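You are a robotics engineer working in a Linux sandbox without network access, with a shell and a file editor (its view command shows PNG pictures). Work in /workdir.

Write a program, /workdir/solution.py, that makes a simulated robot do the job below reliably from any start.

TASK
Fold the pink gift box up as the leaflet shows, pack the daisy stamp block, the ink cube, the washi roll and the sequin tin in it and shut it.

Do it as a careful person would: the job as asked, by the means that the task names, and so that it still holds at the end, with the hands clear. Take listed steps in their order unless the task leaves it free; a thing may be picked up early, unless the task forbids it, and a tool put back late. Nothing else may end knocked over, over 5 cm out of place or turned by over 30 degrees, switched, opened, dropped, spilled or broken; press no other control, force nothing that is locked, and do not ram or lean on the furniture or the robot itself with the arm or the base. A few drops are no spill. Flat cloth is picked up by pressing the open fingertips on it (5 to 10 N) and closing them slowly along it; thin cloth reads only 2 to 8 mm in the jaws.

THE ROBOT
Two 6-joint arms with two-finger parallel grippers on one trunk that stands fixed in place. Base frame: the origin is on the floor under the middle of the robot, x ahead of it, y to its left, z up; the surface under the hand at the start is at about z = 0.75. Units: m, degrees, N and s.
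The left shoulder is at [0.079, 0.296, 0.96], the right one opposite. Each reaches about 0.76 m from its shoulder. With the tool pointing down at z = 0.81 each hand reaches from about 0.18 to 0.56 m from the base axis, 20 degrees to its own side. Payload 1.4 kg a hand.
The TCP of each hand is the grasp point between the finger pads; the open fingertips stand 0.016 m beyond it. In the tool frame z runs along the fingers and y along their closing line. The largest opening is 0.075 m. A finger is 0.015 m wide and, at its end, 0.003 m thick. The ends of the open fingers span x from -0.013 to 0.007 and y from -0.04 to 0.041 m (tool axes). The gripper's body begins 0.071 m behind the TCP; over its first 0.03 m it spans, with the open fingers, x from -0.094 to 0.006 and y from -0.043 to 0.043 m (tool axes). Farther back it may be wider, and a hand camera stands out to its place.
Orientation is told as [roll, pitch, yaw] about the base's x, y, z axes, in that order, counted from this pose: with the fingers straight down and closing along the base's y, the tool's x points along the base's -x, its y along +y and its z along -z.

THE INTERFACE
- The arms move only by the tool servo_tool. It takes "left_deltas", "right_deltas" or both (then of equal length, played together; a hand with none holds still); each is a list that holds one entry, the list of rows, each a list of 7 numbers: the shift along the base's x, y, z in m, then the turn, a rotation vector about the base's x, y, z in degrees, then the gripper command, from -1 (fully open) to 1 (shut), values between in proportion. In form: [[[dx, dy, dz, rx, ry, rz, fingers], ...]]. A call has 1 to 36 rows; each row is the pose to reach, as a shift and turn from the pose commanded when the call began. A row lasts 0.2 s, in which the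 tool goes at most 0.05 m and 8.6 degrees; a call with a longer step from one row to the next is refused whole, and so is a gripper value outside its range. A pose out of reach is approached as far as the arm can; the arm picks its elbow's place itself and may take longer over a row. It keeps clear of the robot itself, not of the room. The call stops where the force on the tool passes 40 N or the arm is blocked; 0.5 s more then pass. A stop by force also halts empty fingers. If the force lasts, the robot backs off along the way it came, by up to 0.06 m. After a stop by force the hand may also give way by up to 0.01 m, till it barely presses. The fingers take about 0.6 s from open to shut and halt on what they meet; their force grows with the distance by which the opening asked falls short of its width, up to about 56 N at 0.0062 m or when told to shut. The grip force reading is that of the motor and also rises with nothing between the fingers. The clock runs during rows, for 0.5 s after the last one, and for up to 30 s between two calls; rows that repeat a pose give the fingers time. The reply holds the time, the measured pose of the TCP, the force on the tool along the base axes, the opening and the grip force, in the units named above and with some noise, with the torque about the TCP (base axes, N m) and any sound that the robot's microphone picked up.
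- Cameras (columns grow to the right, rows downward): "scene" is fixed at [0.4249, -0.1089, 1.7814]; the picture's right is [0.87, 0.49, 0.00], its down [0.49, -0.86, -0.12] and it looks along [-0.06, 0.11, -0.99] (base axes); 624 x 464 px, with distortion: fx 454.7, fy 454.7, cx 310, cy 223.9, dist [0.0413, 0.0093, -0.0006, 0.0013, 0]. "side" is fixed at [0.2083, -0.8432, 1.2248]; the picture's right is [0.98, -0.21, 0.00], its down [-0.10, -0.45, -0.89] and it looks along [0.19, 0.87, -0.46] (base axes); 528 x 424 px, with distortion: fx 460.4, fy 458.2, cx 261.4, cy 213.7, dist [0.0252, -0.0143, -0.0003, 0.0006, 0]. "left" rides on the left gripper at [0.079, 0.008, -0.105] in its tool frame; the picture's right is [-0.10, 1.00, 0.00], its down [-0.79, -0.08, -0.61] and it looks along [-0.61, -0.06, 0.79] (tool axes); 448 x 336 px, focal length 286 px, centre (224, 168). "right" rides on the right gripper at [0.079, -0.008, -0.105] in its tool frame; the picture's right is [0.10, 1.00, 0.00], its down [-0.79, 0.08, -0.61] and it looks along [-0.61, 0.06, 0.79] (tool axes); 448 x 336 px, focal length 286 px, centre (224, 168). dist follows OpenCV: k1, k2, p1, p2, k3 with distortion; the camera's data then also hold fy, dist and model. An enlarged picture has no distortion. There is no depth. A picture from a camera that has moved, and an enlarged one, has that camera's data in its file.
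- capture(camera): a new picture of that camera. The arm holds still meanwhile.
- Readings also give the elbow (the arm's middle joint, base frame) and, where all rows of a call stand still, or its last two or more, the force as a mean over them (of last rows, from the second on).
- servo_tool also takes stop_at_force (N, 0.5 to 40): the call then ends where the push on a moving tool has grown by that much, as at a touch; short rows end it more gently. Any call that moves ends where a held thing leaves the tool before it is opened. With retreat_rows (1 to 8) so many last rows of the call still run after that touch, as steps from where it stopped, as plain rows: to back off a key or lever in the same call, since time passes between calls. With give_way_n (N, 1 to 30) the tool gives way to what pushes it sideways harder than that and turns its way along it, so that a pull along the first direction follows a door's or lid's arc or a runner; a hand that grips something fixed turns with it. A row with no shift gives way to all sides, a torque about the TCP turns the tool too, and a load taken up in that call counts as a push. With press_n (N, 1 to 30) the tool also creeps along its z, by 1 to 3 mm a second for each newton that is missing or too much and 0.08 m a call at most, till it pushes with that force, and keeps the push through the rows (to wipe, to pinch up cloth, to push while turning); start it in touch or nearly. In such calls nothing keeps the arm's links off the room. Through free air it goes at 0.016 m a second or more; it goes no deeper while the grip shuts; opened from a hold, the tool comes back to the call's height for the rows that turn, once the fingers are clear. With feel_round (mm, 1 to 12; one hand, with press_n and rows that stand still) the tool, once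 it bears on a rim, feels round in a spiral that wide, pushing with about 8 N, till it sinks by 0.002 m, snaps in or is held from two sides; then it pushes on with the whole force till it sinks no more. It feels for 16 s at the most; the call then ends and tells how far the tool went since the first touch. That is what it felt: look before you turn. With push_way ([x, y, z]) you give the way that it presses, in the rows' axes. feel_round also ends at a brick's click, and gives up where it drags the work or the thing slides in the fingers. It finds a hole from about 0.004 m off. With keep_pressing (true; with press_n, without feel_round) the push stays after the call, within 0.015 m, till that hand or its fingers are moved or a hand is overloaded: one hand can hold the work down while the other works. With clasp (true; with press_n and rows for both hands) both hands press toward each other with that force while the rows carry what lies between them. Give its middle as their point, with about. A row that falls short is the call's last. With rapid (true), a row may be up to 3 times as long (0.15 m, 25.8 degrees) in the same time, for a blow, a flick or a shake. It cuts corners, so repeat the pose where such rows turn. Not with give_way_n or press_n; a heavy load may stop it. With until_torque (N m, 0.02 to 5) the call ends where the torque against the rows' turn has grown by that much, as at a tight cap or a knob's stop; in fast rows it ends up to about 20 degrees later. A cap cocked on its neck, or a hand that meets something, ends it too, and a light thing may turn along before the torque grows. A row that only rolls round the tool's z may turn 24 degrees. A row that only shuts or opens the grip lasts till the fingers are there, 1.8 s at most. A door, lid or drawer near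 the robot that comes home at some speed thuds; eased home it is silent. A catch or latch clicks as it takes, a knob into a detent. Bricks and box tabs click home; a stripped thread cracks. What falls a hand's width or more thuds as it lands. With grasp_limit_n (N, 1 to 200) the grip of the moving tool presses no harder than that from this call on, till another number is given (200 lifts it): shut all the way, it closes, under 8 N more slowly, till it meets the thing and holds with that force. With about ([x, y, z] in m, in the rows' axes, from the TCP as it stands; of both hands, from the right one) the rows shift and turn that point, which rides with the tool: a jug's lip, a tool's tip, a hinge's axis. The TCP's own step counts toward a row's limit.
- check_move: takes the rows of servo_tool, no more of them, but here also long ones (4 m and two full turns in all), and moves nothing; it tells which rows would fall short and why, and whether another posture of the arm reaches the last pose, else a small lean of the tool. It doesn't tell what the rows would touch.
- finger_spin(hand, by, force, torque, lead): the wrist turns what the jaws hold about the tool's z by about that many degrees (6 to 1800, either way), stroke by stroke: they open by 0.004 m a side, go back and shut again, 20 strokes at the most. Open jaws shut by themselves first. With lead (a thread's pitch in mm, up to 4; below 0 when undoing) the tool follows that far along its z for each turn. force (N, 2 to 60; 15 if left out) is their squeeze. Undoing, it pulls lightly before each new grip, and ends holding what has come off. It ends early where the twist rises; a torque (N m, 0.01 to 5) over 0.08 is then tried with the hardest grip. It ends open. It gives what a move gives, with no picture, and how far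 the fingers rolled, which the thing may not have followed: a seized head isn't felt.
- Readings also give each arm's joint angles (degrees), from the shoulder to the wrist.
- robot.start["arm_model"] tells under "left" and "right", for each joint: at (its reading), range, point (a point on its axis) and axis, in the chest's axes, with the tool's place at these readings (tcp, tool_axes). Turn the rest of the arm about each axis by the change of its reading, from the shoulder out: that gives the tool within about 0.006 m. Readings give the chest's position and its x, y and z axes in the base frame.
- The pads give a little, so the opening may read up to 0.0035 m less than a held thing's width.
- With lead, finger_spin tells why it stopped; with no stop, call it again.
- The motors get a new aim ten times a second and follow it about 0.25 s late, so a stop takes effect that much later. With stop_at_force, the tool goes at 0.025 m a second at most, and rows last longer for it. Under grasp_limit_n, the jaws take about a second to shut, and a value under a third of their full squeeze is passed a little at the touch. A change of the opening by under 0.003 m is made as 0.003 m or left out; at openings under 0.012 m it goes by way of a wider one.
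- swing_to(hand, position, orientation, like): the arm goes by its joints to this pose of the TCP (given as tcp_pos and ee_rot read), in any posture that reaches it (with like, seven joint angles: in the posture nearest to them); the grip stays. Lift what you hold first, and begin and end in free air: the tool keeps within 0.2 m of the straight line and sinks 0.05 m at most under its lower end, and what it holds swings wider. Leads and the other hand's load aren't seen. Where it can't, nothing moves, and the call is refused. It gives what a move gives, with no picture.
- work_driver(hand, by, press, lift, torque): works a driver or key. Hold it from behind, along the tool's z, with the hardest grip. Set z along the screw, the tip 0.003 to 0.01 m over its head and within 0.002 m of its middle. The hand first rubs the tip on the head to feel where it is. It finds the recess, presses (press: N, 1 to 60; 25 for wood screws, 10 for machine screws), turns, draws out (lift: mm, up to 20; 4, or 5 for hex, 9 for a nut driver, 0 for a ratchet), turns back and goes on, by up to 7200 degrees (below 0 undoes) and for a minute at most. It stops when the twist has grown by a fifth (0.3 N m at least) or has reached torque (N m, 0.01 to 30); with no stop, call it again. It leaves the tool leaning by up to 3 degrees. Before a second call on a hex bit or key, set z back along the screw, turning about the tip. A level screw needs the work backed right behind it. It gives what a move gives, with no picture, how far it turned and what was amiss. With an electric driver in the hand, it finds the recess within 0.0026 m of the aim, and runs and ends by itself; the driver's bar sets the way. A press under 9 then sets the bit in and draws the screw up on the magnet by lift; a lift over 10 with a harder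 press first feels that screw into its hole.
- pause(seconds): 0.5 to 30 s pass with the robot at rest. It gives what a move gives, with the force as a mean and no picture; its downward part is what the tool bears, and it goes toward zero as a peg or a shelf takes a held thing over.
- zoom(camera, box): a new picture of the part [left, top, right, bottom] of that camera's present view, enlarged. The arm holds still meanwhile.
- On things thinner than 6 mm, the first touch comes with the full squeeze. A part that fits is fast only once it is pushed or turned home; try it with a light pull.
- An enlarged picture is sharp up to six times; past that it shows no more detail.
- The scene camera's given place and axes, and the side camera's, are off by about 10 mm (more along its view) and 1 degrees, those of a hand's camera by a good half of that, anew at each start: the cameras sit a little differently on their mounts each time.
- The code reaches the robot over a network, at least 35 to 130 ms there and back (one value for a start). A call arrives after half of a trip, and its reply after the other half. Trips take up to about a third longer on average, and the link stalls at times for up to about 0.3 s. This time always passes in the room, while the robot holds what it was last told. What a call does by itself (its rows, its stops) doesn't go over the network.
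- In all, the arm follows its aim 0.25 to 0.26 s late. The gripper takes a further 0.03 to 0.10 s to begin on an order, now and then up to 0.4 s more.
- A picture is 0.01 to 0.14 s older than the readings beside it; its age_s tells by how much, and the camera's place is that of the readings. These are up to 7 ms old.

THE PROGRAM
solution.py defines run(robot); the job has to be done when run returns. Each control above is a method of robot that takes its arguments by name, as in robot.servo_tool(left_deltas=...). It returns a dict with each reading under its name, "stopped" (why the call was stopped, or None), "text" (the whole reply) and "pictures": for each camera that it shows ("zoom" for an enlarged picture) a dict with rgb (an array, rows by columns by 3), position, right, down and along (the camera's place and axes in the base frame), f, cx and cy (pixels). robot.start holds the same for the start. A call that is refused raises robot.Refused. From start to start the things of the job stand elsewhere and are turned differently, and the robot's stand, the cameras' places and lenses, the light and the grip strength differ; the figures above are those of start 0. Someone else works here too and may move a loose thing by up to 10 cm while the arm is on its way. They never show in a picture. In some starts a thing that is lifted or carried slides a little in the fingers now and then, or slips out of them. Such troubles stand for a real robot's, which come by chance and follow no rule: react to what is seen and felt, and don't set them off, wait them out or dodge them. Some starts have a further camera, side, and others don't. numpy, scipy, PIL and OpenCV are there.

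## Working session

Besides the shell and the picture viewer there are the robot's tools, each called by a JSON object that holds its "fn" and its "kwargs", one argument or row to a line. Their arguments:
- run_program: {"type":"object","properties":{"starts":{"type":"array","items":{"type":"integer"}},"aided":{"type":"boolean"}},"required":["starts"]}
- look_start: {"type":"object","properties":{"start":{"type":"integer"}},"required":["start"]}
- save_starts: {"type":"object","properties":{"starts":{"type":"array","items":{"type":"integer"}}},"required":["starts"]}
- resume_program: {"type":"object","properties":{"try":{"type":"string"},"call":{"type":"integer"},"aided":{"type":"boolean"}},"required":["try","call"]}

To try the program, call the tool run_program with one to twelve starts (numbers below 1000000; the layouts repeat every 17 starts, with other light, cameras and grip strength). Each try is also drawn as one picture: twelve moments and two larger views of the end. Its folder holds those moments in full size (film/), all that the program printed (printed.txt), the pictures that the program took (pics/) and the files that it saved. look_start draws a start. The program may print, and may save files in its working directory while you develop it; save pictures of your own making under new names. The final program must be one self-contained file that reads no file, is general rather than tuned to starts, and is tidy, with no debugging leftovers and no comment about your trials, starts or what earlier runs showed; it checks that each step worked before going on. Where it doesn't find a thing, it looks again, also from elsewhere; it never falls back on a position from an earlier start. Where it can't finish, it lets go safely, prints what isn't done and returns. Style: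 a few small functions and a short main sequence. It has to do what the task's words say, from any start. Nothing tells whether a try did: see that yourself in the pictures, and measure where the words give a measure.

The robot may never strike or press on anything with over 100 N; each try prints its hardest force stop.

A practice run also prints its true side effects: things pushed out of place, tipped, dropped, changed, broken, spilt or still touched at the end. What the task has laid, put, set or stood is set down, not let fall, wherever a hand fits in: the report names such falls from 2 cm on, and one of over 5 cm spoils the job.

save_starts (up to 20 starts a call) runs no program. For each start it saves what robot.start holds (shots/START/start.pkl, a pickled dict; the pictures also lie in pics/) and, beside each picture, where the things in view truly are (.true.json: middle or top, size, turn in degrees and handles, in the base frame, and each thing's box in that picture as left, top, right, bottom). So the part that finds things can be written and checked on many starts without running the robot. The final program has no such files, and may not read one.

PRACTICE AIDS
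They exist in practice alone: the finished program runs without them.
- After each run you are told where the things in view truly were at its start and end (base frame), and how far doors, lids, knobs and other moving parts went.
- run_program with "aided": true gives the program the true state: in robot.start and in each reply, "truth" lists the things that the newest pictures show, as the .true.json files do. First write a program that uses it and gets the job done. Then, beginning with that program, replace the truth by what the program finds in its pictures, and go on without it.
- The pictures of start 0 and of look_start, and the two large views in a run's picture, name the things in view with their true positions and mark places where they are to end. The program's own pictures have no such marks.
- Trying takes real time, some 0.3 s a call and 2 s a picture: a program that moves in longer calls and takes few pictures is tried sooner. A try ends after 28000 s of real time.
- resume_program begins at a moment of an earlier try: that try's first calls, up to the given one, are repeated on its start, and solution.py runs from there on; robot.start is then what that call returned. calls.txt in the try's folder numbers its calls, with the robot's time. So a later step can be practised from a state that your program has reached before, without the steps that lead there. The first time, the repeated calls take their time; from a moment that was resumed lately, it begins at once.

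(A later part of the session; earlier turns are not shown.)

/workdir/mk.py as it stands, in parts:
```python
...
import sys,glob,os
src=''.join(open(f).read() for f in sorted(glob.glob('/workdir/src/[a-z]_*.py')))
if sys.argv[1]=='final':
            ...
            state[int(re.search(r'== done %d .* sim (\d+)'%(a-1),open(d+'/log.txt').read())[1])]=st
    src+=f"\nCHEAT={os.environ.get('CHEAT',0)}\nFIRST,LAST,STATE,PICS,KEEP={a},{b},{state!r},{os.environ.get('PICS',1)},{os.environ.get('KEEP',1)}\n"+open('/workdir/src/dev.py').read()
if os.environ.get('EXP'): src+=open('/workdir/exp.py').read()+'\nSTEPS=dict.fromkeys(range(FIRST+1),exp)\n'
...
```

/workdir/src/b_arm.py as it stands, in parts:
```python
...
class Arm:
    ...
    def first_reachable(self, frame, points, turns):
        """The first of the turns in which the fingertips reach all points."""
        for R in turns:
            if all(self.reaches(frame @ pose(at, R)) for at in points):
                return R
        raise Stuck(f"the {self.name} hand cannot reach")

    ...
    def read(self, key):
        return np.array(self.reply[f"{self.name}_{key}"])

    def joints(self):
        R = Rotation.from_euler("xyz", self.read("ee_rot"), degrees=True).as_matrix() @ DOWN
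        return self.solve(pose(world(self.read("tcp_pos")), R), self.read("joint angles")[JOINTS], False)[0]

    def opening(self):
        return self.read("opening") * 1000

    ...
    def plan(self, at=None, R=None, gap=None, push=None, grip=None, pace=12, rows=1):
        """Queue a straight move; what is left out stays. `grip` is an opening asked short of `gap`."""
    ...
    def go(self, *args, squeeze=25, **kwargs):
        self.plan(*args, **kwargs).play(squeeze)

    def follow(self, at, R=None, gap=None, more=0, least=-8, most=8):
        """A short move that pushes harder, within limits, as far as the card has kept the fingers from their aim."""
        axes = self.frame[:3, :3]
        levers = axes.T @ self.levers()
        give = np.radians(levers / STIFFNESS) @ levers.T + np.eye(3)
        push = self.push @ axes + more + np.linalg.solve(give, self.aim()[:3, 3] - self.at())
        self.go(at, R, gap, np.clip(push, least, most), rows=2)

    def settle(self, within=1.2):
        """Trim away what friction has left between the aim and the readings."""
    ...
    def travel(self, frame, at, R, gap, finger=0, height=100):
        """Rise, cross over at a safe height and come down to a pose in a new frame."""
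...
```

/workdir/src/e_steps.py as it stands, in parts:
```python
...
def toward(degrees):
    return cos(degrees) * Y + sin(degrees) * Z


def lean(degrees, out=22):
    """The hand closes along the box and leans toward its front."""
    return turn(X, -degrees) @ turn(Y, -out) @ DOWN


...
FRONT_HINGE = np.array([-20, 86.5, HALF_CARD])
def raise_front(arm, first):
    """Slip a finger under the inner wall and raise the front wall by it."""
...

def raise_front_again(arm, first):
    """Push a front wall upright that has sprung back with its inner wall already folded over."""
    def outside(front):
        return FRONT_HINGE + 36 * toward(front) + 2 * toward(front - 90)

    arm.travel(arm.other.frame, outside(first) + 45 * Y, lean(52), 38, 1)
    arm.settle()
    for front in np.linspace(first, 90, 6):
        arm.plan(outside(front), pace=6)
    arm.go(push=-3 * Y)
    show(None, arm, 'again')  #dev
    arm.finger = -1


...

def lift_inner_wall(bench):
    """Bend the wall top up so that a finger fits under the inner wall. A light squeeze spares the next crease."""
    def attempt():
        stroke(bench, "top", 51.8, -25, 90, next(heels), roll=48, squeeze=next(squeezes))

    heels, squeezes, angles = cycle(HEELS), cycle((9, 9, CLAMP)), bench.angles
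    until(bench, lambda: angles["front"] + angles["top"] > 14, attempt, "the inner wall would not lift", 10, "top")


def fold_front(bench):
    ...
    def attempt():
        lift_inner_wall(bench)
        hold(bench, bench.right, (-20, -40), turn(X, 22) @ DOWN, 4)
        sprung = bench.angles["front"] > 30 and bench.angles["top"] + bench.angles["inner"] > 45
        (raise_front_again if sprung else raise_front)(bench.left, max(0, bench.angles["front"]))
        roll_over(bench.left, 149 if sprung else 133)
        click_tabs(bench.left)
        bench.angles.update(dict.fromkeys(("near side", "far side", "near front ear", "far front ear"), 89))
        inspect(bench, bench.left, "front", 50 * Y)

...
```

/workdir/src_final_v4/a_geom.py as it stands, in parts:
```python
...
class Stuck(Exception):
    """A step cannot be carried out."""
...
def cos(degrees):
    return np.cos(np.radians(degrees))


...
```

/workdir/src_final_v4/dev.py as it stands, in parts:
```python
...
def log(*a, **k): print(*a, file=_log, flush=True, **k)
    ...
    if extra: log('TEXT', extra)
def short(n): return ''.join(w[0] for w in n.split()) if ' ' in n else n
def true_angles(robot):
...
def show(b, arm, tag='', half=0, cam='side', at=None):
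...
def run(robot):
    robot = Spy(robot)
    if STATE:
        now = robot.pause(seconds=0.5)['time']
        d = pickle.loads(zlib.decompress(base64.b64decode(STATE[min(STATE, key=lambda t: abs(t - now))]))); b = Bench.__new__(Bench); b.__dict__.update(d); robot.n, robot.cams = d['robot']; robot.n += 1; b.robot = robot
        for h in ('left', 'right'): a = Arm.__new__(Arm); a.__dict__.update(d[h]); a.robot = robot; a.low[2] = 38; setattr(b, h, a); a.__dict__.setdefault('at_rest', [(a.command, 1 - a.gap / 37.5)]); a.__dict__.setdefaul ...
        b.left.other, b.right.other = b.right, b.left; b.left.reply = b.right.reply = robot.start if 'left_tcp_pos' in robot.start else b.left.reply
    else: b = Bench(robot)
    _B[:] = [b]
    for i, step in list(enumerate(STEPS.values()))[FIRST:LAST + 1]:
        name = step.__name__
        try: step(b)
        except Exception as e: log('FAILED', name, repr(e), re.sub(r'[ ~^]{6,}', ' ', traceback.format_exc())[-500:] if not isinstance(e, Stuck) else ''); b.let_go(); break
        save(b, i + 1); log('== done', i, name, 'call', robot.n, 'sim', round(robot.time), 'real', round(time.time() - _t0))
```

```bash
cd /workdir && grep -h -B2 -A3 "force on the tool passed" runs/1[0-4]*/log.txt | cut -c1-200 | grep -v "look#" | head -120
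```

```text
clamp 7 r [ 10 -31   4] e [ 2 -4  6] F [ 0  1 28] Ty-0.2 o63/9 box [-1  2  1  0  0] 
begun r [  9 -28   4] e [ 1 -1  6] F [-1  0 24] Ty-0.8 o62/10 box [-1  2  1  0  0] inner:4 top:4
TEXT ['stopped in row 14 (right hand): the force on the tool passed its limit at 43 N (the readings are from after the stop); the commanded pose is now the measured one']
MISHAP the inner wall would not lift |  the right arm was held up ['stroke', 'play']
clamp 2 r [ 21 -29   3] e [ 2 -3  5] F [-1  0 28] Ty-0.5 o71/15 box [-1  1  1  0  0] inner:-0 ns:83 top:0
--
clamp 4 r [ 19 -31   5] e [ 4 -3  3] F [ 0  0 28] Ty-0.3 o67/10 box [-3  0  0 -1  0] fs:84
begun r [ 19 -32   5] e [ 3 -3  3] F [-3 -1 25] Ty-1.0 o67/15 box [-3  0  0 -1  0] ns:8
TEXT ['stopped in row 14 (right hand): the force on the tool passed its limit at 40 N (the readings are from after the stop); the commanded pose is now the measured one']
MISHAP the near side would not stand up |  the right arm was held up ['stroke', 'play']
goal 396 -215 -11
--
clamp 4 r [ 15 -25   4] e [ 2 -3  5] F [-1 -1 26] Ty-0.3 o66/10 box [0 1 1 0 0] 
begun r [ 14 -24   5] e [ 0 -2  6] F [-2 -1 23] Ty-0.8 o66/15 box [0 1 1 0 0] inner:4 top:4
TEXT ['stopped in row 14 (right hand): the force on the tool passed its limit at 43 N (the readings are from after the stop); the commanded pose is now the measured one']
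MISHAP the inner wall would not lift |  the right arm was held up ['stroke', 'play']
clamp 0 r [ 19 -28   3] e [ 2 -2  4] F [ 0  1 27] Ty-0.4 o70/14 box [ 0  1  1 -1  0] inner:-1
--
low l [-7 78 54] e [ 13 -10  46] F [-4  1 24] Ty-0.0 o29/2 box [ 0 -1  0  1  0] inner:2 top:86
low l [-7 79 48] e [13 -9 40] F [-3  2 31] Ty0.0 o29/1 box [ 0 -1  0  1  0] fs:89 inner:1 ns:89 top:88
TEXT ['stopped in row 2 (left hand): the force on the tool passed its limit at 41 N (the readings are from after the stop); the commanded pose is now the measured one']
MISHAP the front wall did not lock |  the left arm was held up ['click_tabs', 'go', 'play']
hold r [-25 -37   4] e [-4  2  0] F [ 0 -3 29] Ty0.0 o3/0 box [0 0 0 1 0] ffe:91 fs:87 front:49 nfe:88 ns:87 top:53
--
goal 404 -170 -3
TEXT ['stopped in row 24 (right hand): the force on the tool passed its limit at 42 N (the readings are from after the stop); the commanded pose is now the measured one']
MISHAP the far side would not stand up |  the right arm was held up ['lay_over', 'play']
goal 404 -170 -3
--
TEXT ['stopped in row 7 (right hand): the arm was blocked (hand on something outside); the commanded pose is now the measured one']
TEXT ['stopped in row 8 (right hand): the force on the tool passed its limit at 42 N (the readings are from after the stop); the commanded pose is now the measured one']
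MISHAP the near front ear would not stay in |  the right arm was held up ['hold', 'go', 'play']
goal 384 -215 -11
--
hold r [-27 -37   8] e [-5  2  2] F [ 0 -1 31] Ty-0.1 o3/0 box [ 0  1  0 -1  0] 
TEXT ['stopped in row 6 (left hand): the force on the tool passed its limit at 40 N (the readings are from after the stop); the commanded pose is now the measured one']
MISHAP the front wall did not lock |  the left arm was held up ['raise_front', 'go', 'play']
hold r [-28 -35   6] e [-5  3  0] F [ 0 -3 31] Ty-0.0 o3/0 box [ 0  1  0 -1  0] 
--
gripped l [-21  88  35] e [-1  0  5] F [ 1 -2  4] Ty-0.1 o10/14 box [0 0 0 0 0] ffe:91 front:90 inner:105 nfe:91 ns:88 top:69
drawn l [-20  88  23] e [ 0  0 13] F [-4  4 32] Ty-0.3 o11/21 box [0 0 0 0 0] inner:106
TEXT ['heard: click, click', 'stopped in row 3 (left hand): the force on the tool passed its limit at 43 N (the readings are from after the stop); the commanded pose is now the measured one']
MISHAP the front wall did not lock |  the left arm was held up ['click_tabs', 'go', 'play']
== done 3 fold_front call 409 sim 867 real 867
--
clamp 4 r [ 13 -28   2] e [ 2 -3  5] F [ 0  2 25] Ty-0.4 o66/10 box [0 2 1 0 0] 
begun r [ 13 -26   2] e [ 2 -1  5] F [-1  0 22] Ty-0.8 o66/14 box [0 2 1 0 0] inner:3 top:4
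TEXT ['stopped in row 14 (right hand): the force on the tool passed its limit at 41 N (the readings are from after the stop); the commanded pose is now the measured one']
MISHAP the inner wall would not lift |  the right arm was held up ['stroke', 'play']
clamp 0 r [ 17 -25   1] e [ 2 -2  5] F [-1  1 26] Ty-0.6 o68/13 box [-1  2  1  0  0] fs:83 inner:-0 top:0
--
clamp 4 r [20 32  3] e [2 4 5] F [-1  0 26] Ty-0.5 o68/10 box [3 0 0 0 0] 
begun r [18 31  4] e [0 3 6] F [-2  1 23] Ty-1.0 o68/15 box [3 0 0 0 0] fs:9
TEXT ['stopped in row 15 (right hand): the force on the tool passed its limit at 40 N (the readings are from after the stop); the commanded pose is now the measured one']
MISHAP the far side would not stand up |  the right arm was held up ['stroke', 'play']
goal 346 -222 -2
--
squeezed l [-18  80  17] e [ 2 -8  7] F [-3  0 10] Ty-0.2 o42/34 box [0 0 0 0 0] ffe:97 front:80 inner:116 top:7
gripped l [-19  80  19] e [  1  -8 -11] F [ 2 -4 -4] Ty-0.2 o42/24 box [0 0 0 0 0] back:6 ffe:92 fs:90
TEXT ['stopped in row 12 (left hand): the force on the tool passed its limit at 56 N (the readings are from after the stop); the commanded pose is now the measured one']
MISHAP the front wall did not lock |  the left arm was held up ['click_tabs', 'go', 'play']
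FAILED fold_front Stuck('the front wall did not lock') 
--
(213, [1, -3, -3]) l [-21  55  36] e [-1  0 -1] F [-5  5  4] Ty0.0 o36/2 box [-1  0  0  0  0] ffe:93 fs:90 inner:19 nfe:93 ns:90 top:98
upright l [-16  85  30] e [ 4 -3  6] F [-3  3  5] Ty0.0 o29/2 box [-1  0  0  0  0] ffe:91 inner:40 nfe:91
TEXT ['stopped in row 5 (left hand): the force on the tool passed its limit at 40 N (the readings are from after the stop); the commanded pose is now the measured one']
MISHAP the front wall did not lock |  the left arm was held up ['click_tabs', 'go', 'play']
hold r [-23 -37   5] e [-3  3  1] F [ 1 -1 30] Ty0.0 o4/0 box [-1  0  0  1  0] ffe:86 fs:87 front:52 inner:31 nfe:86 ns:87 top:57
--
squeezed l [-27  88  10] e [ -7   0 -14] F [ 3 -3  2] Ty0.3 o9/36 box [ 0 -1  0  0  0] fs:88 inner:109 ns:88 top:71
gripped l [-21  87  31] e [-1 -1  1] F [ 0 -1  2] Ty-0.0 o10/12 box [ 0 -1  0  0  0] ffe:91 inner:108 nfe:91 top:69
TEXT ['stopped in row 12 (left hand): the force on the tool passed its limit at 48 N (the readings are from after the stop); the commanded pose is now the measured one']
MISHAP the front wall did not lock |  the left arm was held up ['click_tabs', 'go', 'play']
== done 3 fold_front call 390 sim 837 real 765
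--
squeezed l [-20  86   8] e [  0  -2 -16] F [ 5 -4  0] Ty0.3 o9/34 box [-1 -1  0  0  0] fs:88 inner:109 ns:88 top:71
gripped l [-22  86  31] e [-2 -2  1] F [ 2 -2  2] Ty-0.0 o10/10 box [-1 -1  0  0  0] top:69
TEXT ['heard: click, click', 'stopped in row 12 (left hand): the force on the tool passed its limit at 42 N (the readings are from after the stop); the commanded pose is now the measured one']
MISHAP the front wall did not lock |  the left arm was held up ['click_tabs', 'go', 'play']
== done 3 fold_front call 351 sim 774 real 695
--
low l [-14  79  55] e [ 6 -9 47] F [-5  6 25] Ty0.1 o31/0 box [ 1 -1  0  1  0] ffe:120 fs:84 inner:14 ns:84
low l [-14  79  50] e [ 6 -9 42] F [-7  8 32] Ty-0.0 o31/0 box [ 1 -1  0  1  0] inner:15
TEXT ['stopped in row 2 (left hand): the force on the tool passed its limit at 41 N (the readings are from after the stop); the commanded pose is now the measured one']
MISHAP the front wall did not lock |  the left arm was held up ['click_tabs', 'go', 'play']
hold r [-24 -36   5] e [-4  3  0] F [ 0 -2 30] Ty-0.0 o3/0 box [0 0 0 0 0] ffe:86 front:54 inner:3 nfe:86 ns:85 top:40
--
hold r [  11 -114    5] e [-4  1 -1] F [-1  0 39] Ty-0.5 o60/0 box [ 0  0  0 -1  0] 
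TEXT ['stopped in row 1 (right hand): the force on the tool passed its limit at 42 N (the readings are from after the stop); the commanded pose is now the measured one']
MISHAP the near front ear would not stay in |  the left arm was held up ['sweep_ear', 'travel', 'go', 'play']
goal 382 -240 -11
--
goal 346 -222 -2
begun r [28 30  4] e [0 0 2] F [ 0  0 21] Ty-0.8 o70/0 box [ 0  0  0 -1  0] 
TEXT ['stopped in row 11 (right hand): the force on the tool passed its limit at 40 N (the readings are from after the stop); the commanded pose is now the measured one']
MISHAP the far side would not stand up |  the right arm was held up ['stroke', 'play']
goal 346 -222 -2
--
TEXT ['heard: click, click']
squeezed l [-21  85  29] e [-1 -3 19] F [-3  1 16] Ty0.1 o9/32 box [ 0 -1  0  0  0] inner:101 top:80
TEXT ['stopped in row 2 (left hand): the force on the tool passed its limit at 72 N (the readings are from after the stop); the commanded pose is now the measured one']
MISHAP the front wall did not lock |  the left arm was held up ['click_tabs', 'go', 'play']
== done 3 fold_front call 334 sim 749 real 665
--
low l [-17  85  56] e [ 3 -3 48] F [-6  6 28] Ty-0.0 o31/0 box [ 1 -1  0  1  0] inner:14 ns:85 top:72
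TEXT ['stopped in row 2 (left hand): the arm was blocked (hand on something outside); the commanded pose is now the measured one']
TEXT ['stopped in row 2 (left hand): the force on the tool passed its limit at 42 N (the readings are from after the stop); the commanded pose is now the measured one']
MISHAP the front wall did not lock |  the left arm was held up ['click_tabs', 'go', 'play']
FAILED fold_front Stuck('the box is not seen as it should be') 
--
dragged [ -7.   0. -16.] r [-28 -61   4] e [-3  0  1] F [ 6  0 14] Ty-0.1 o6/0 box [-29   0   0   0   0] 
TEXT ['stopped in row 24 (right hand): the force on the tool passed its limit at 40 N (the readings are from after the stop); the commanded pose is now the measured one']
MISHAP the far side would not stand up |  the right arm was held up ['lay_over', 'play']
  elsewhere? [-28.9  -4.6   0.    0.    0.    4. ]
--
begun r [ 30 -31   4] e [ 1 -3  2] F [-1  0 26] Ty-1.1 o72/0 box [0 1 0 0 0] ns:25
TEXT ['stopped in row 14 (right hand): the force on the tool passed its limit at 40 N (the readings are from after the stop); the commanded pose is now the measured one']
MISHAP the near side would not stand up |  the right arm was held up ['stroke', 'play']
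goal 394 -225 -11
--
```

```bash
cd /workdir && cat runs/139_start180/printed.txt | head -20; grep -h "MISHAP" runs/1[1-4]?_*/log.txt | sed 's/  */ /g' | sort | uniq -c | sort -rn | head -40; for s in 185 182 173; do echo == $s; sed -n '/abort/,$p' runs/140_start$s/log.txt | cut -c1-190 | head -34; done
```

```text
Stopped: the lid does not stay shut. Not done: shutting the lid.
      9 MISHAP the far wing would not stand up | the right arm was held up ['coax', 'prise', 'go', 'play']
      6 MISHAP the front wall did not lock | test ['click_tabs']
      5 MISHAP the front wall did not lock | the left arm was held up ['click_tabs', 'go', 'play']
      5 MISHAP the far side would not stand up | the right arm was held up ['lay_over', 'play']
      4 MISHAP the near wing would not stand up | the right hand could not bear down ['stroke', 'press']
      4 MISHAP the near wing would not stand up | the right hand could not bear down ['lay_over', 'press']
      4 MISHAP the near wing would not stand up | the right arm was held up ['stroke', 'play']
      4 MISHAP the far wing would not stand up | the right arm was held up ['stroke', 'prise', 'go', 'play']
      3 MISHAP the right hand could not be trued up | the right hand could not be trued up ['calibrate']
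      3 MISHAP the near side would not stand up | the right arm was held up ['stroke', 'play']
      3 MISHAP the near side would not stand up | the right arm was held up ['lay_over', 'play']
      3 MISHAP the lid does not stay shut | the finger has slipped off the front wall ['swing_lid_over']
      3 MISHAP the front wall did not lock | the left arm was held up ['roll_over', 'follow', 'go', 'play']
      2 MISHAP the near wing would not stand up | the right hand could not bear down ['stroke', 'prise', 'press']
      2 MISHAP the lid does not stay shut | the lid is caught ['tuck_flap', 'lower_lid']
      2 MISHAP the front wall did not lock | the left arm was held up ['raise_front', 'go', 'play']
      1 MISHAP the near wing would not stand up | the right hand could not bear down ['coax', 'prise', 'press']
      1 MISHAP the near wing would not stand up | the right arm was held up ['stroke', 'go', 'play']
      1 MISHAP the near side would not stand up | the right arm was held up ['stroke', 'prise', 'go', 'play']
      1 MISHAP the near side would not stand up | the right arm was held up ['stroke', 'go', 'play']
      1 MISHAP the lid does not stay shut | the lid is caught ['swing_lid_over', 'lower_lid']
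      1 MISHAP the front wall did not lock | the inner wall is caught on the ears ['click_tabs']
      1 MISHAP the far wing would not stand up | the right arm was held up ['stroke', 'step_off', 'go', 'play']
      1 MISHAP the far side would not stand up | the right arm was held up ['stroke', 'step_off', 'go', 'play']
      1 MISHAP the far front ear would not stay in | the left arm was held up ['sweep_ear', 'settle', 'go', 'play']
== 185
abort l [-18  87  41] e [ 2 -1 17] F [-2  0 18] Ty-0.1 o10/14 box [0 0 0 0 0] 
MISHAP the front wall did not lock |  test ['click_tabs']
  elsewhere? [-10.3 -57.1   0.    0.    0.   -4. ]
  look#24 [ 382. -235.] -11.1 sc 141 off [1 0 0 0 0] front 54(?) top 47(?) inner 65(?) #cam 
hold r [-26 -36   8] e [-5  3  2] F [ 1 -3 31] Ty-0.2 o4/0 box [1 1 0 0 0] ffe:87 fs:85 front:52 inner:60 nfe:88 ns:86 top:54
again l [-21  95  30] e [-1  7 -8] F [-2  5  0] Ty-0.0 o39/1 box [1 1 0 0 0] ffe:95 front:74 inner:57 top:52
(149, [0, -3, -3]) l [-23  58  61] e [ -3   0 -10] F [0 1 0] Ty-0.0 o52/0 box [1 1 0 0 0] ffe:90 front:66 top:53
(181, [1, -2, -2]) l [-32  57  39] e [-12   5 -13] F [-4  4  2] Ty0.0 o48/15 box [1 1 0 0 0] ffe:92 fs:88 front:54 inner:82 nfe:91 ns:88 top:38
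(213, [2, -4, -2]) l [-33  57  28] e [-13   2  -9] F [-6  7  1] Ty0.0 o46/21 box [1 1 0 0 0] ffe:108 fs:92 front:67 inner:101 nfe:108 ns:92 top:20
upright l [-32  90  16] e [-12   2  -8] F [-5  5  2] Ty0.1 o46/26 box [1 0 0 0 0] front:74 inner:106 top:13
low l [-31  90  15] e [-11   2  12] F [-2  2 20] Ty-0.0 o46/26 box [1 0 0 0 0] 
low l [-30  90  15] e [-10   2  12] F [-3  2 24] Ty-0.1 o46/26 box [1 0 0 0 0] 
low l [-30  92   6] e [-10   4   3] F [-2  2 27] Ty-0.1 o45/21 box [1 0 0 0 0] ffe:107 inner:103 nfe:100 ns:91 top:16
squeezed l [-28  86   6] e [-8 -2  0] F [ 2 -4  5] Ty0.3 o45/33 box [1 0 0 0 0] ffe:102 front:69 inner:105 nfe:95
gripped l [-28  84  10] e [ -8  -4 -20] F [ 1 -3 -8] Ty0.1 o45/24 box [1 0 2 0 1] back:1 ffe:98 fs:90 inner:103 nfe:94 ns:89
squeezed l [-27  85   6] e [-7 -3  0] F [ 1 -3  2] Ty0.0 o45/33 box [1 0 0 0 0] back:0 fs:91 inner:105
gripped l [-27  85   8] e [ -7  -3 -22] F [ 3 -4 -6] Ty0.0 o45/24 box [1 1 1 0 0] ffe:97 front:70
squeezed l [-27  85   6] e [-7 -3  0] F [ 1 -2  4] Ty-0.0 o45/34 box [2 1 0 0 0] nfe:93
gripped l [-27  85   7] e [ -7  -3 -23] F [ 4 -5 -7] Ty0.1 o45/24 box [ 2  1  1 -1  0] ffe:95 fs:90 front:72 inner:104
squeezed l [-27  85   6] e [-7 -3 -1] F [ 1 -2  0] Ty-0.1 o45/34 box [ 2  1  0 -1  0] ffe:94 front:70 inner:105 nfe:91
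gripped l [-26  85   7] e [ -6  -3 -23] F [ 5 -6 -6] Ty0.1 o45/25 box [ 2  1  0 -1  0] front:72 inner:104
squeezed l [-26  85   6] e [-6 -3  0] F [ 2 -4  4] Ty0.2 o45/34 box [ 2  1  0 -1  0] ffe:92 inner:105 nfe:90
gripped l [-26  85  10] e [ -6  -3 -20] F [ 4 -5 -7] Ty0.0 o45/24 box [ 2  1  2 -1  1] back:1 fs:89 inner:104
squeezed l [-26  85   6] e [-6 -3  0] F [ 0 -2  1] Ty-0.2 o45/34 box [ 2  1  0 -1  0] back:0 ffe:90 front:71 inner:105 nfe:89
gripped l [-26  85   7] e [ -6  -3 -23] F [ 5 -5 -6] Ty0.2 o45/24 box [ 2  1  0 -1  0] ffe:91 front:72 inner:104 nfe:90
  look#25 [ 383. -234.] -11.8 sc 155 off [0 0 0 0 0] front 50(?) top 45(?) inner 48(?) #cam 
hold r [-28 -37   8] e [-6  2  1] F [ 1 -2 31] Ty-0.2 o5/0 box [0 0 0 0 0] ffe:89 fs:85 front:52 inner:61 nfe:89 ns:86 top:31
again l [-18  95  31] e [ 2  7 -6] F [0 4 0] Ty0.0 o36/1 box [0 0 0 0 0] front:78 top:41
(149, [-1, -3, -3]) l [-27  58  61] e [ -7  -1 -10] F [-1  0  0] Ty-0.0 o53/0 box [0 0 0 0 0] front:68 inner:64 top:45
(181, [2, -3, -2]) l [-27  54  45] e [-7  2 -7] F [-3  4  2] Ty0.0 o46/2 box [0 0 0 0 0] ffe:96 fs:90 front:76 inner:74 nfe:95 ns:90 top:47
TEXT ['stopped in row 2 (left hand): the held thing left the tool; the commanded pose is now the measured one']
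(213, [1, -2, -2]) l [-24  55  26] e [ -4   0 -10] F [-3  4  2] Ty0.0 o36/2 box [0 0 0 0 0] ffe:89 fs:89 front:85 inner:89 nfe:89 ns:89 top:52
upright l [-22  89   9] e [ -2   1 -15] F [-1  2  1] Ty-0.0 o30/1 box [0 0 0 0 0] fs:88 front:88 inner:92 ns:88 top:63
squeezed l [-21  89   8] e [-1  1 -1] F [ 3 -2  5] Ty0.2 o8/39 box [0 0 0 0 0] front:90 inner:113 top:67
== 182
abort l [-20  89  27] e [0 1 3] F [-2  0 12] Ty-0.1 o10/10 box [ 1 -1  0  0  0] 
MISHAP the front wall did not lock |  test ['click_tabs']
  elsewhere? [-13.7  70.4   0.    0.    0.    0. ]
  look#23 [ 380. -153.] -11.8 sc 147 off [0 0 0 0 0] front 90(?) top 87(?) inner 101(?) #cam 
== done 3 fold_front call 366 sim 863 real 1046
== 173
abort l [-20  86  28] e [ 0 -2  4] F [ 0 -1 12] Ty-0.1 o10/9 box [ 0 -1  0  0  0] 
MISHAP the front wall did not lock |  test ['click_tabs']
  look#22 [ 403. -239.] -9.8 sc 156 off [0 0 0 1 0] front 51(?) top 55(?) inner 56(?) #cam 
hold r [-24 -37   5] e [-4  2  1] F [ 0 -2 30] Ty0.0 o4/0 box [0 0 0 1 0] ffe:86 fs:86 front:52 inner:63 nfe:89 ns:86 top:45
again l [-21  95  30] e [-1  7 -8] F [-1  4  2] Ty-0.0 o38/1 box [0 0 0 1 0] ffe:89 front:87
(149, [0, -3, -3]) l [-22  61  60] e [ -2   3 -10] F [0 2 0] Ty-0.1 o52/0 box [0 0 0 1 0] ffe:88 front:77
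(181, [1, -3, -2]) l [-26  58  41] e [ -6   6 -11] F [-3  5  2] Ty0.0 o45/1 box [0 0 0 1 0] front:79 inner:66 top:48
(213, [1, -3, -2]) l [-22  57  30] e [-2  3 -6] F [-4  6  1] Ty0.0 o35/1 box [0 0 0 0 0] ffe:89 front:87 inner:78 top:53
upright l [-17  86  23] e [ 3 -2 -1] F [-1  1  2] Ty-0.0 o31/0 box [0 0 0 0 0] inner:89 top:61
low l [-21  86   8] e [-1 -2 -3] F [ 1 -1 15] Ty0.0 o31/0 box [0 0 0 0 0] front:88 inner:92 top:62
squeezed l [-20  87   8] e [ 0 -1  0] F [ 2 -3  2] Ty0.0 o9/32 box [0 0 0 0 0] fs:88 front:90 inner:111 ns:88 top:69
gripped l [-20  88  27] e [ 0  0 -3] F [ 1 -2  0] Ty-0.1 o9/8 box [0 0 0 0 0] 
drawn l [-21  86  26] e [-1 -2  2] F [ 1  1 11] Ty-0.1 o9/8 box [0 0 0 0 0] 
drawn l [-20  86  14] e [ 0 -2 -5] F [-1  1 14] Ty-0.1 o10/10 box [0 0 0 0 0] inner:106 top:74
squeezed l [-21  87   8] e [-1 -1  1] F [ 2 -4  4] Ty0.2 o9/33 box [0 0 0 0 0] 
gripped l [-17  88  35] e [3 0 5] F [ 2 -3  0] Ty0.1 o9/30 box [0 0 0 0 0] inner:108 top:72
drawn l [-17  86  34] e [ 3 -2 10] F [-4  3 15] Ty-0.1 o9/30 box [0 0 0 0 0] 
drawn l [-17  85  35] e [ 3 -3 16] F [-2  1 21] Ty-0.0 o9/30 box [0 0 0 0 0] 
drawn l [-18  86  33] e [ 2 -2 19] F [-1  0 28] Ty0.0 o9/30 box [0 0 0 0 0] 
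drawn l [-19  86  29] e [ 1 -2 19] F [-1  1 32] Ty-0.1 o9/30 box [0 0 0 0 0] 
squeezed l [-16  87  17] e [ 4 -1  0] F [ 2 -2  2] Ty-0.2 o9/35 box [0 0 0 0 0] inner:110 top:70
TEXT ['stopped in row 3 (left hand): the held thing left the tool; the commanded pose is now the measured one']
gripped l [-18  88  27] e [ 2  0 -3] F [ 3 -3  1] Ty-0.0 o9/7 box [0 0 0 0 0] 
drawn l [-18  87  23] e [ 2 -1 -1] F [ 1 -1 11] Ty-0.0 o10/8 box [0 0 0 0 0] 
drawn l [-19  86   7] e [  1  -2 -12] F [ 0 -1 13] Ty-0.1 o10/8 box [0 0 0 0 0] inner:107 top:74
squeezed l [-17  88  11] e [ 3  0 -1] F [ 3 -4  4] Ty0.3 o9/31 box [0 0 0 0 0] 
gripped l [-16  88  37] e [4 0 7] F [ 4 -4  3] Ty0.3 o9/30 box [0 0 0 0 0] inner:109 top:71
drawn l [-17  87  36] e [ 3 -1 12] F [-1  1 16] Ty0.2 o9/30 box [0 0 0 0 0] 
drawn l [-17  86  36] e [ 3 -2 17] F [-1  0 24] Ty0.1 o9/30 box [0 0 0 0 0] 
drawn l [-18  87  31] e [ 2 -1 17] F [-2  2 27] Ty-0.1 o9/30 box [0 0 0 0 0] 
drawn l [-18  87  30] e [ 2 -1 20] F [-4  2 33] Ty-0.1 o9/30 box [0 0 0 0 0] 
squeezed l [-19  88  18] e [1 0 1] F [ 1 -3  2] Ty-0.1 o9/34 box [0 0 0 0 0] inner:110 top:70
gripped l [-21  88  34] e [-1  0  4] F [ 3 -4  3] Ty0.1 o9/20 box [0 0 0 0 0] 
drawn l [-21  87  33] e [-1 -1  9] F [-1 -1 18] Ty0.1 o9/20 box [0 0 0 0 0] 
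```

```bash
cd /workdir && cat ed.py && python3 - <<'EOF'
exec(open('/workdir/ed.py').read())
import inspect
f='e_steps.py'
s=open('/workdir/src/'+f).read()
a=s.index('def raise_front_again'); z=s.index('def lift_inner_wall')
new='''def on_inner_wall(over):
    """Where a fingertip bears on the inner wall, which points in that direction from the upright front wall."""
    return FRONT_HINGE + 48.2 * Z + 6.6 * toward(min(over, 185)) + 28 * toward(over) + 3 * toward(over - 90)


def roll_over(arm):
    """Roll the inner wall over the ears, while the other finger comes up behind the front wall."""
    before = -2.5 * Y
    for over in range(133, 214, 8):
        at, tilt = on_inner_wall(over), np.interp(over, (115, 150, 185, 213), (50, 45, 33, 18))
        gap = (89 + np.interp(over, (115, 150, 185), (15, 6, 0)) - at[1]) / cos(tilt)
        push = -3.5 * Y - np.interp(over, (115, 180, 200, 213), (2, 5, 8, 7)) * Z
        inward = -3 if over < 190 else -6  # too hard a push wedges the front wall between the sides
        arm.follow(at, lean(tilt), gap, push - before, (-1.5, inward, -12), (1.5, -2.5, -2))
        before = push
        if over in (149, 181, 213): show(None, arm, (over, (arm.push @ arm.frame[:3, :3]).round().astype(int).tolist())); trip(over)  #dev


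def roll_over_again(arm, first):
    """Hold a front wall that has sprung back upright with one finger, and roll its inner wall down with the other."""
    def outside(front):
        return FRONT_HINGE + 31 * toward(front) + 2 * toward(front - 90)

    arm.travel(arm.other.frame, outside(first) + 45 * Y, lean(52), 52, 1)
    arm.settle()
    for front in np.linspace(first, 90, 6):
        arm.plan(outside(front), pace=6)
    arm.go(push=-5 * Y)
    show(None, arm, 'again')  #dev
    for over in range(149, 214, 8):
        _, y, z = on_inner_wall(over) - outside(90)
        arm.follow(outside(90), lean(np.degrees(np.arctan2(z, -y))), np.hypot(y, z), 0, (-1.5, -8, -8), (1.5, -4, 1))
        if over in (149, 181, 213): show(None, arm, ('A', over, (arm.push @ arm.frame[:3, :3]).round().astype(int).tolist()))  #dev


def wipe_down(arm, grip):
    """Take the double wall lightly by its top and wipe it down, harder and harder."""
    arm.plan(gap=16, grip=16, rows=3).go((-20, 88, 30), push=4 * Z, pace=5)
    if arm.at()[2] < 25:
        arm.go(push=7 * Z)
    arm.go(gap=10, push=0 * Z, grip=grip, rows=5)
    show(None, arm, 'gripped')  #dev
    for force in (8, 13, 18, 22):
        if not arm.clicked and arm.at()[2] > 15:
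            arm.go((-20, 88, 32 - force), push=-force * Z, grip=grip, rows=3)
            show(None, arm, 'drawn')  #dev
            if force == 8 and TRIP[0] in ('drawn', 'stop'): return  #dev


def click_tabs(arm):
    """Pinch the double wall at its foot, then wipe it down till the tabs click into their slots."""
    R = arm.first_reachable(arm.frame, [(-20, 75, 35)], (lean(0, out) for out in range(22, 45, 4)))
    arm.finger, arm.q = 1, arm.joints()
    arm.go((-20, 88, 24), R, 30, -3 * Z, rows=8)
    show(None, arm, 'upright')  #dev
    for force in (10, 16, 21):
        if arm.at()[2] > 12:
            arm.go((-20, 88, arm.at()[2] - 12), push=-force * Z, pace=4)
            show(None, arm, 'low')  #dev
    trip('low')  #dev
    if arm.at()[2] > 35:
        raise Stuck("the inner wall is caught on the ears")
    for grip in (8.5, 7.5, 9.5) * 2:
        arm.go((-20, 88, arm.at()[2]), gap=10, push=-3 * Z, grip=4, rows=10, squeeze=35)
        show(None, arm, 'squeezed')  #dev
        if not 6 < arm.opening() < 27:
            raise Stuck("the double wall is not between the fingers")
        with suppress(Stuck):
            wipe_down(arm, grip)
            if TRIP[0] == 'stop': TRIP[0] = None; log('TRIP stop'); arm.go((-20, 88, -10), push=-35 * Z, grip=2, rows=3, squeeze=60)  #dev
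        trip('drawn')  #dev
        arm.plan((-20, 88, arm.at()[2]), push=0 * Z, grip=grip).go(gap=20, rows=3)
        if arm.clicked:
            break
        arm.go((-20, 88, 12), pace=4)
    arm.finger = 0
    arm.plan((-20, 83, 20), gap=75).go((-20, 83, 75))


'''
s=s[:a]+new+s[z:]
old=s[s.index('        sprung = bench.angles["front"] > 30'):s.index('        click_tabs(bench.left)')]
s=s.replace(old,'''        if bench.angles["front"] > 30 and bench.angles["top"] + bench.angles["inner"] > 45:
            roll_over_again(bench.left, bench.angles["front"])
        else:
            raise_front(bench.left, max(0, bench.angles["front"]))
            roll_over(bench.left)
''')
open('/workdir/src/'+f,'w').write(s)
d=open('/workdir/src/dev.py').read()
d=d.replace("def short(n):","""TRIP = [None]
def trip(tag):
    if tag == TRIP[0]: TRIP[0] = None; log('TRIP', tag); raise Stuck('test')
def short(n):""")
d=d.replace("    _B[:] = [b]\n","    _B[:] = [b]\n    if CHEAT == 2: TRIP[0] = ['drawn', 'low', 'drawn', 181, 'drawn', 213][int(abs(robot.start['pictures']['scene']['position'][0]) * 1e4) % 6] if not STATE else 'drawn'\n")
open('/workdir/src/dev.py','w').write(d)
EOF
grep -n "squeezed" runs/13[0-8]*/log.txt | sed -E 's/.* o([0-9]+)\/.*/\1/' | sort -n | uniq -c | tr '\n' ';'; CHEAT=2 PICS=0 KEEP=0 ./mk.py 0 3; cat smoke.py | head -30
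```

```text
def sub(p,a,b):
    p='/workdir/src/'+p; s=open(p).read(); assert s.count(a)==1,(p,a[:60],s.count(a)); open(p,'w').write(s.replace(a,b))
def span(p,a,z,b):
    p='/workdir/src/'+p; s=open(p).read(); i=s.index(a); j=s.index(z,i+1); open(p,'w').write(s[:i]+b+s[j:])
      1 8;     18 9;      2 10;      1 12;      1 15;# runs the built solution.py against a stub robot: catches plain Python errors in prepare/look
import os,pickle,glob,json,numpy as np,cv2,time
os.makedirs('/tmp/smoke',exist_ok=True); os.chdir('/tmp/smoke')
G={}; exec(open('/workdir/solution.py').read(),G)
R='/workdir/runs/086_start4'
def pics(kind):
    for f in sorted(glob.glob(R+'/pics/*.json')):
        if '000_' in f or '.true' in f: continue
        if ('zoom' in f)==(kind=='zoom'):
            p=json.load(open(f)); p['rgb']=cv2.imread(f[:-4]+'png')[...,::-1].copy(); yield p
class Stub:
    class Refused(Exception): pass
    start=pickle.load(open('/workdir/shots/4/start.pkl','rb')); z,c=pics('zoom'),pics('hand')
    def servo_tool(s,**k): return {**s.start,'stopped':None,'text':'','time':0}
    def zoom(s,**k): return {'pictures':{'zoom':next(s.z)}}
    def capture(s,camera): return {'pictures':{camera:next(s.c)}}
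G['LAST']=0; G['run'](Stub()); b=G['_B'][0]
v=b.hand_view(b.right); b.place=G['pose']((370,-196,0),b.place[:3,:3]); t=time.time(); b.look('far side',v,v); print(time.time()-t)
for n in ('front','lid','near back ear'): b.look(n)
print(open('log.txt').read()[-1500:])
```

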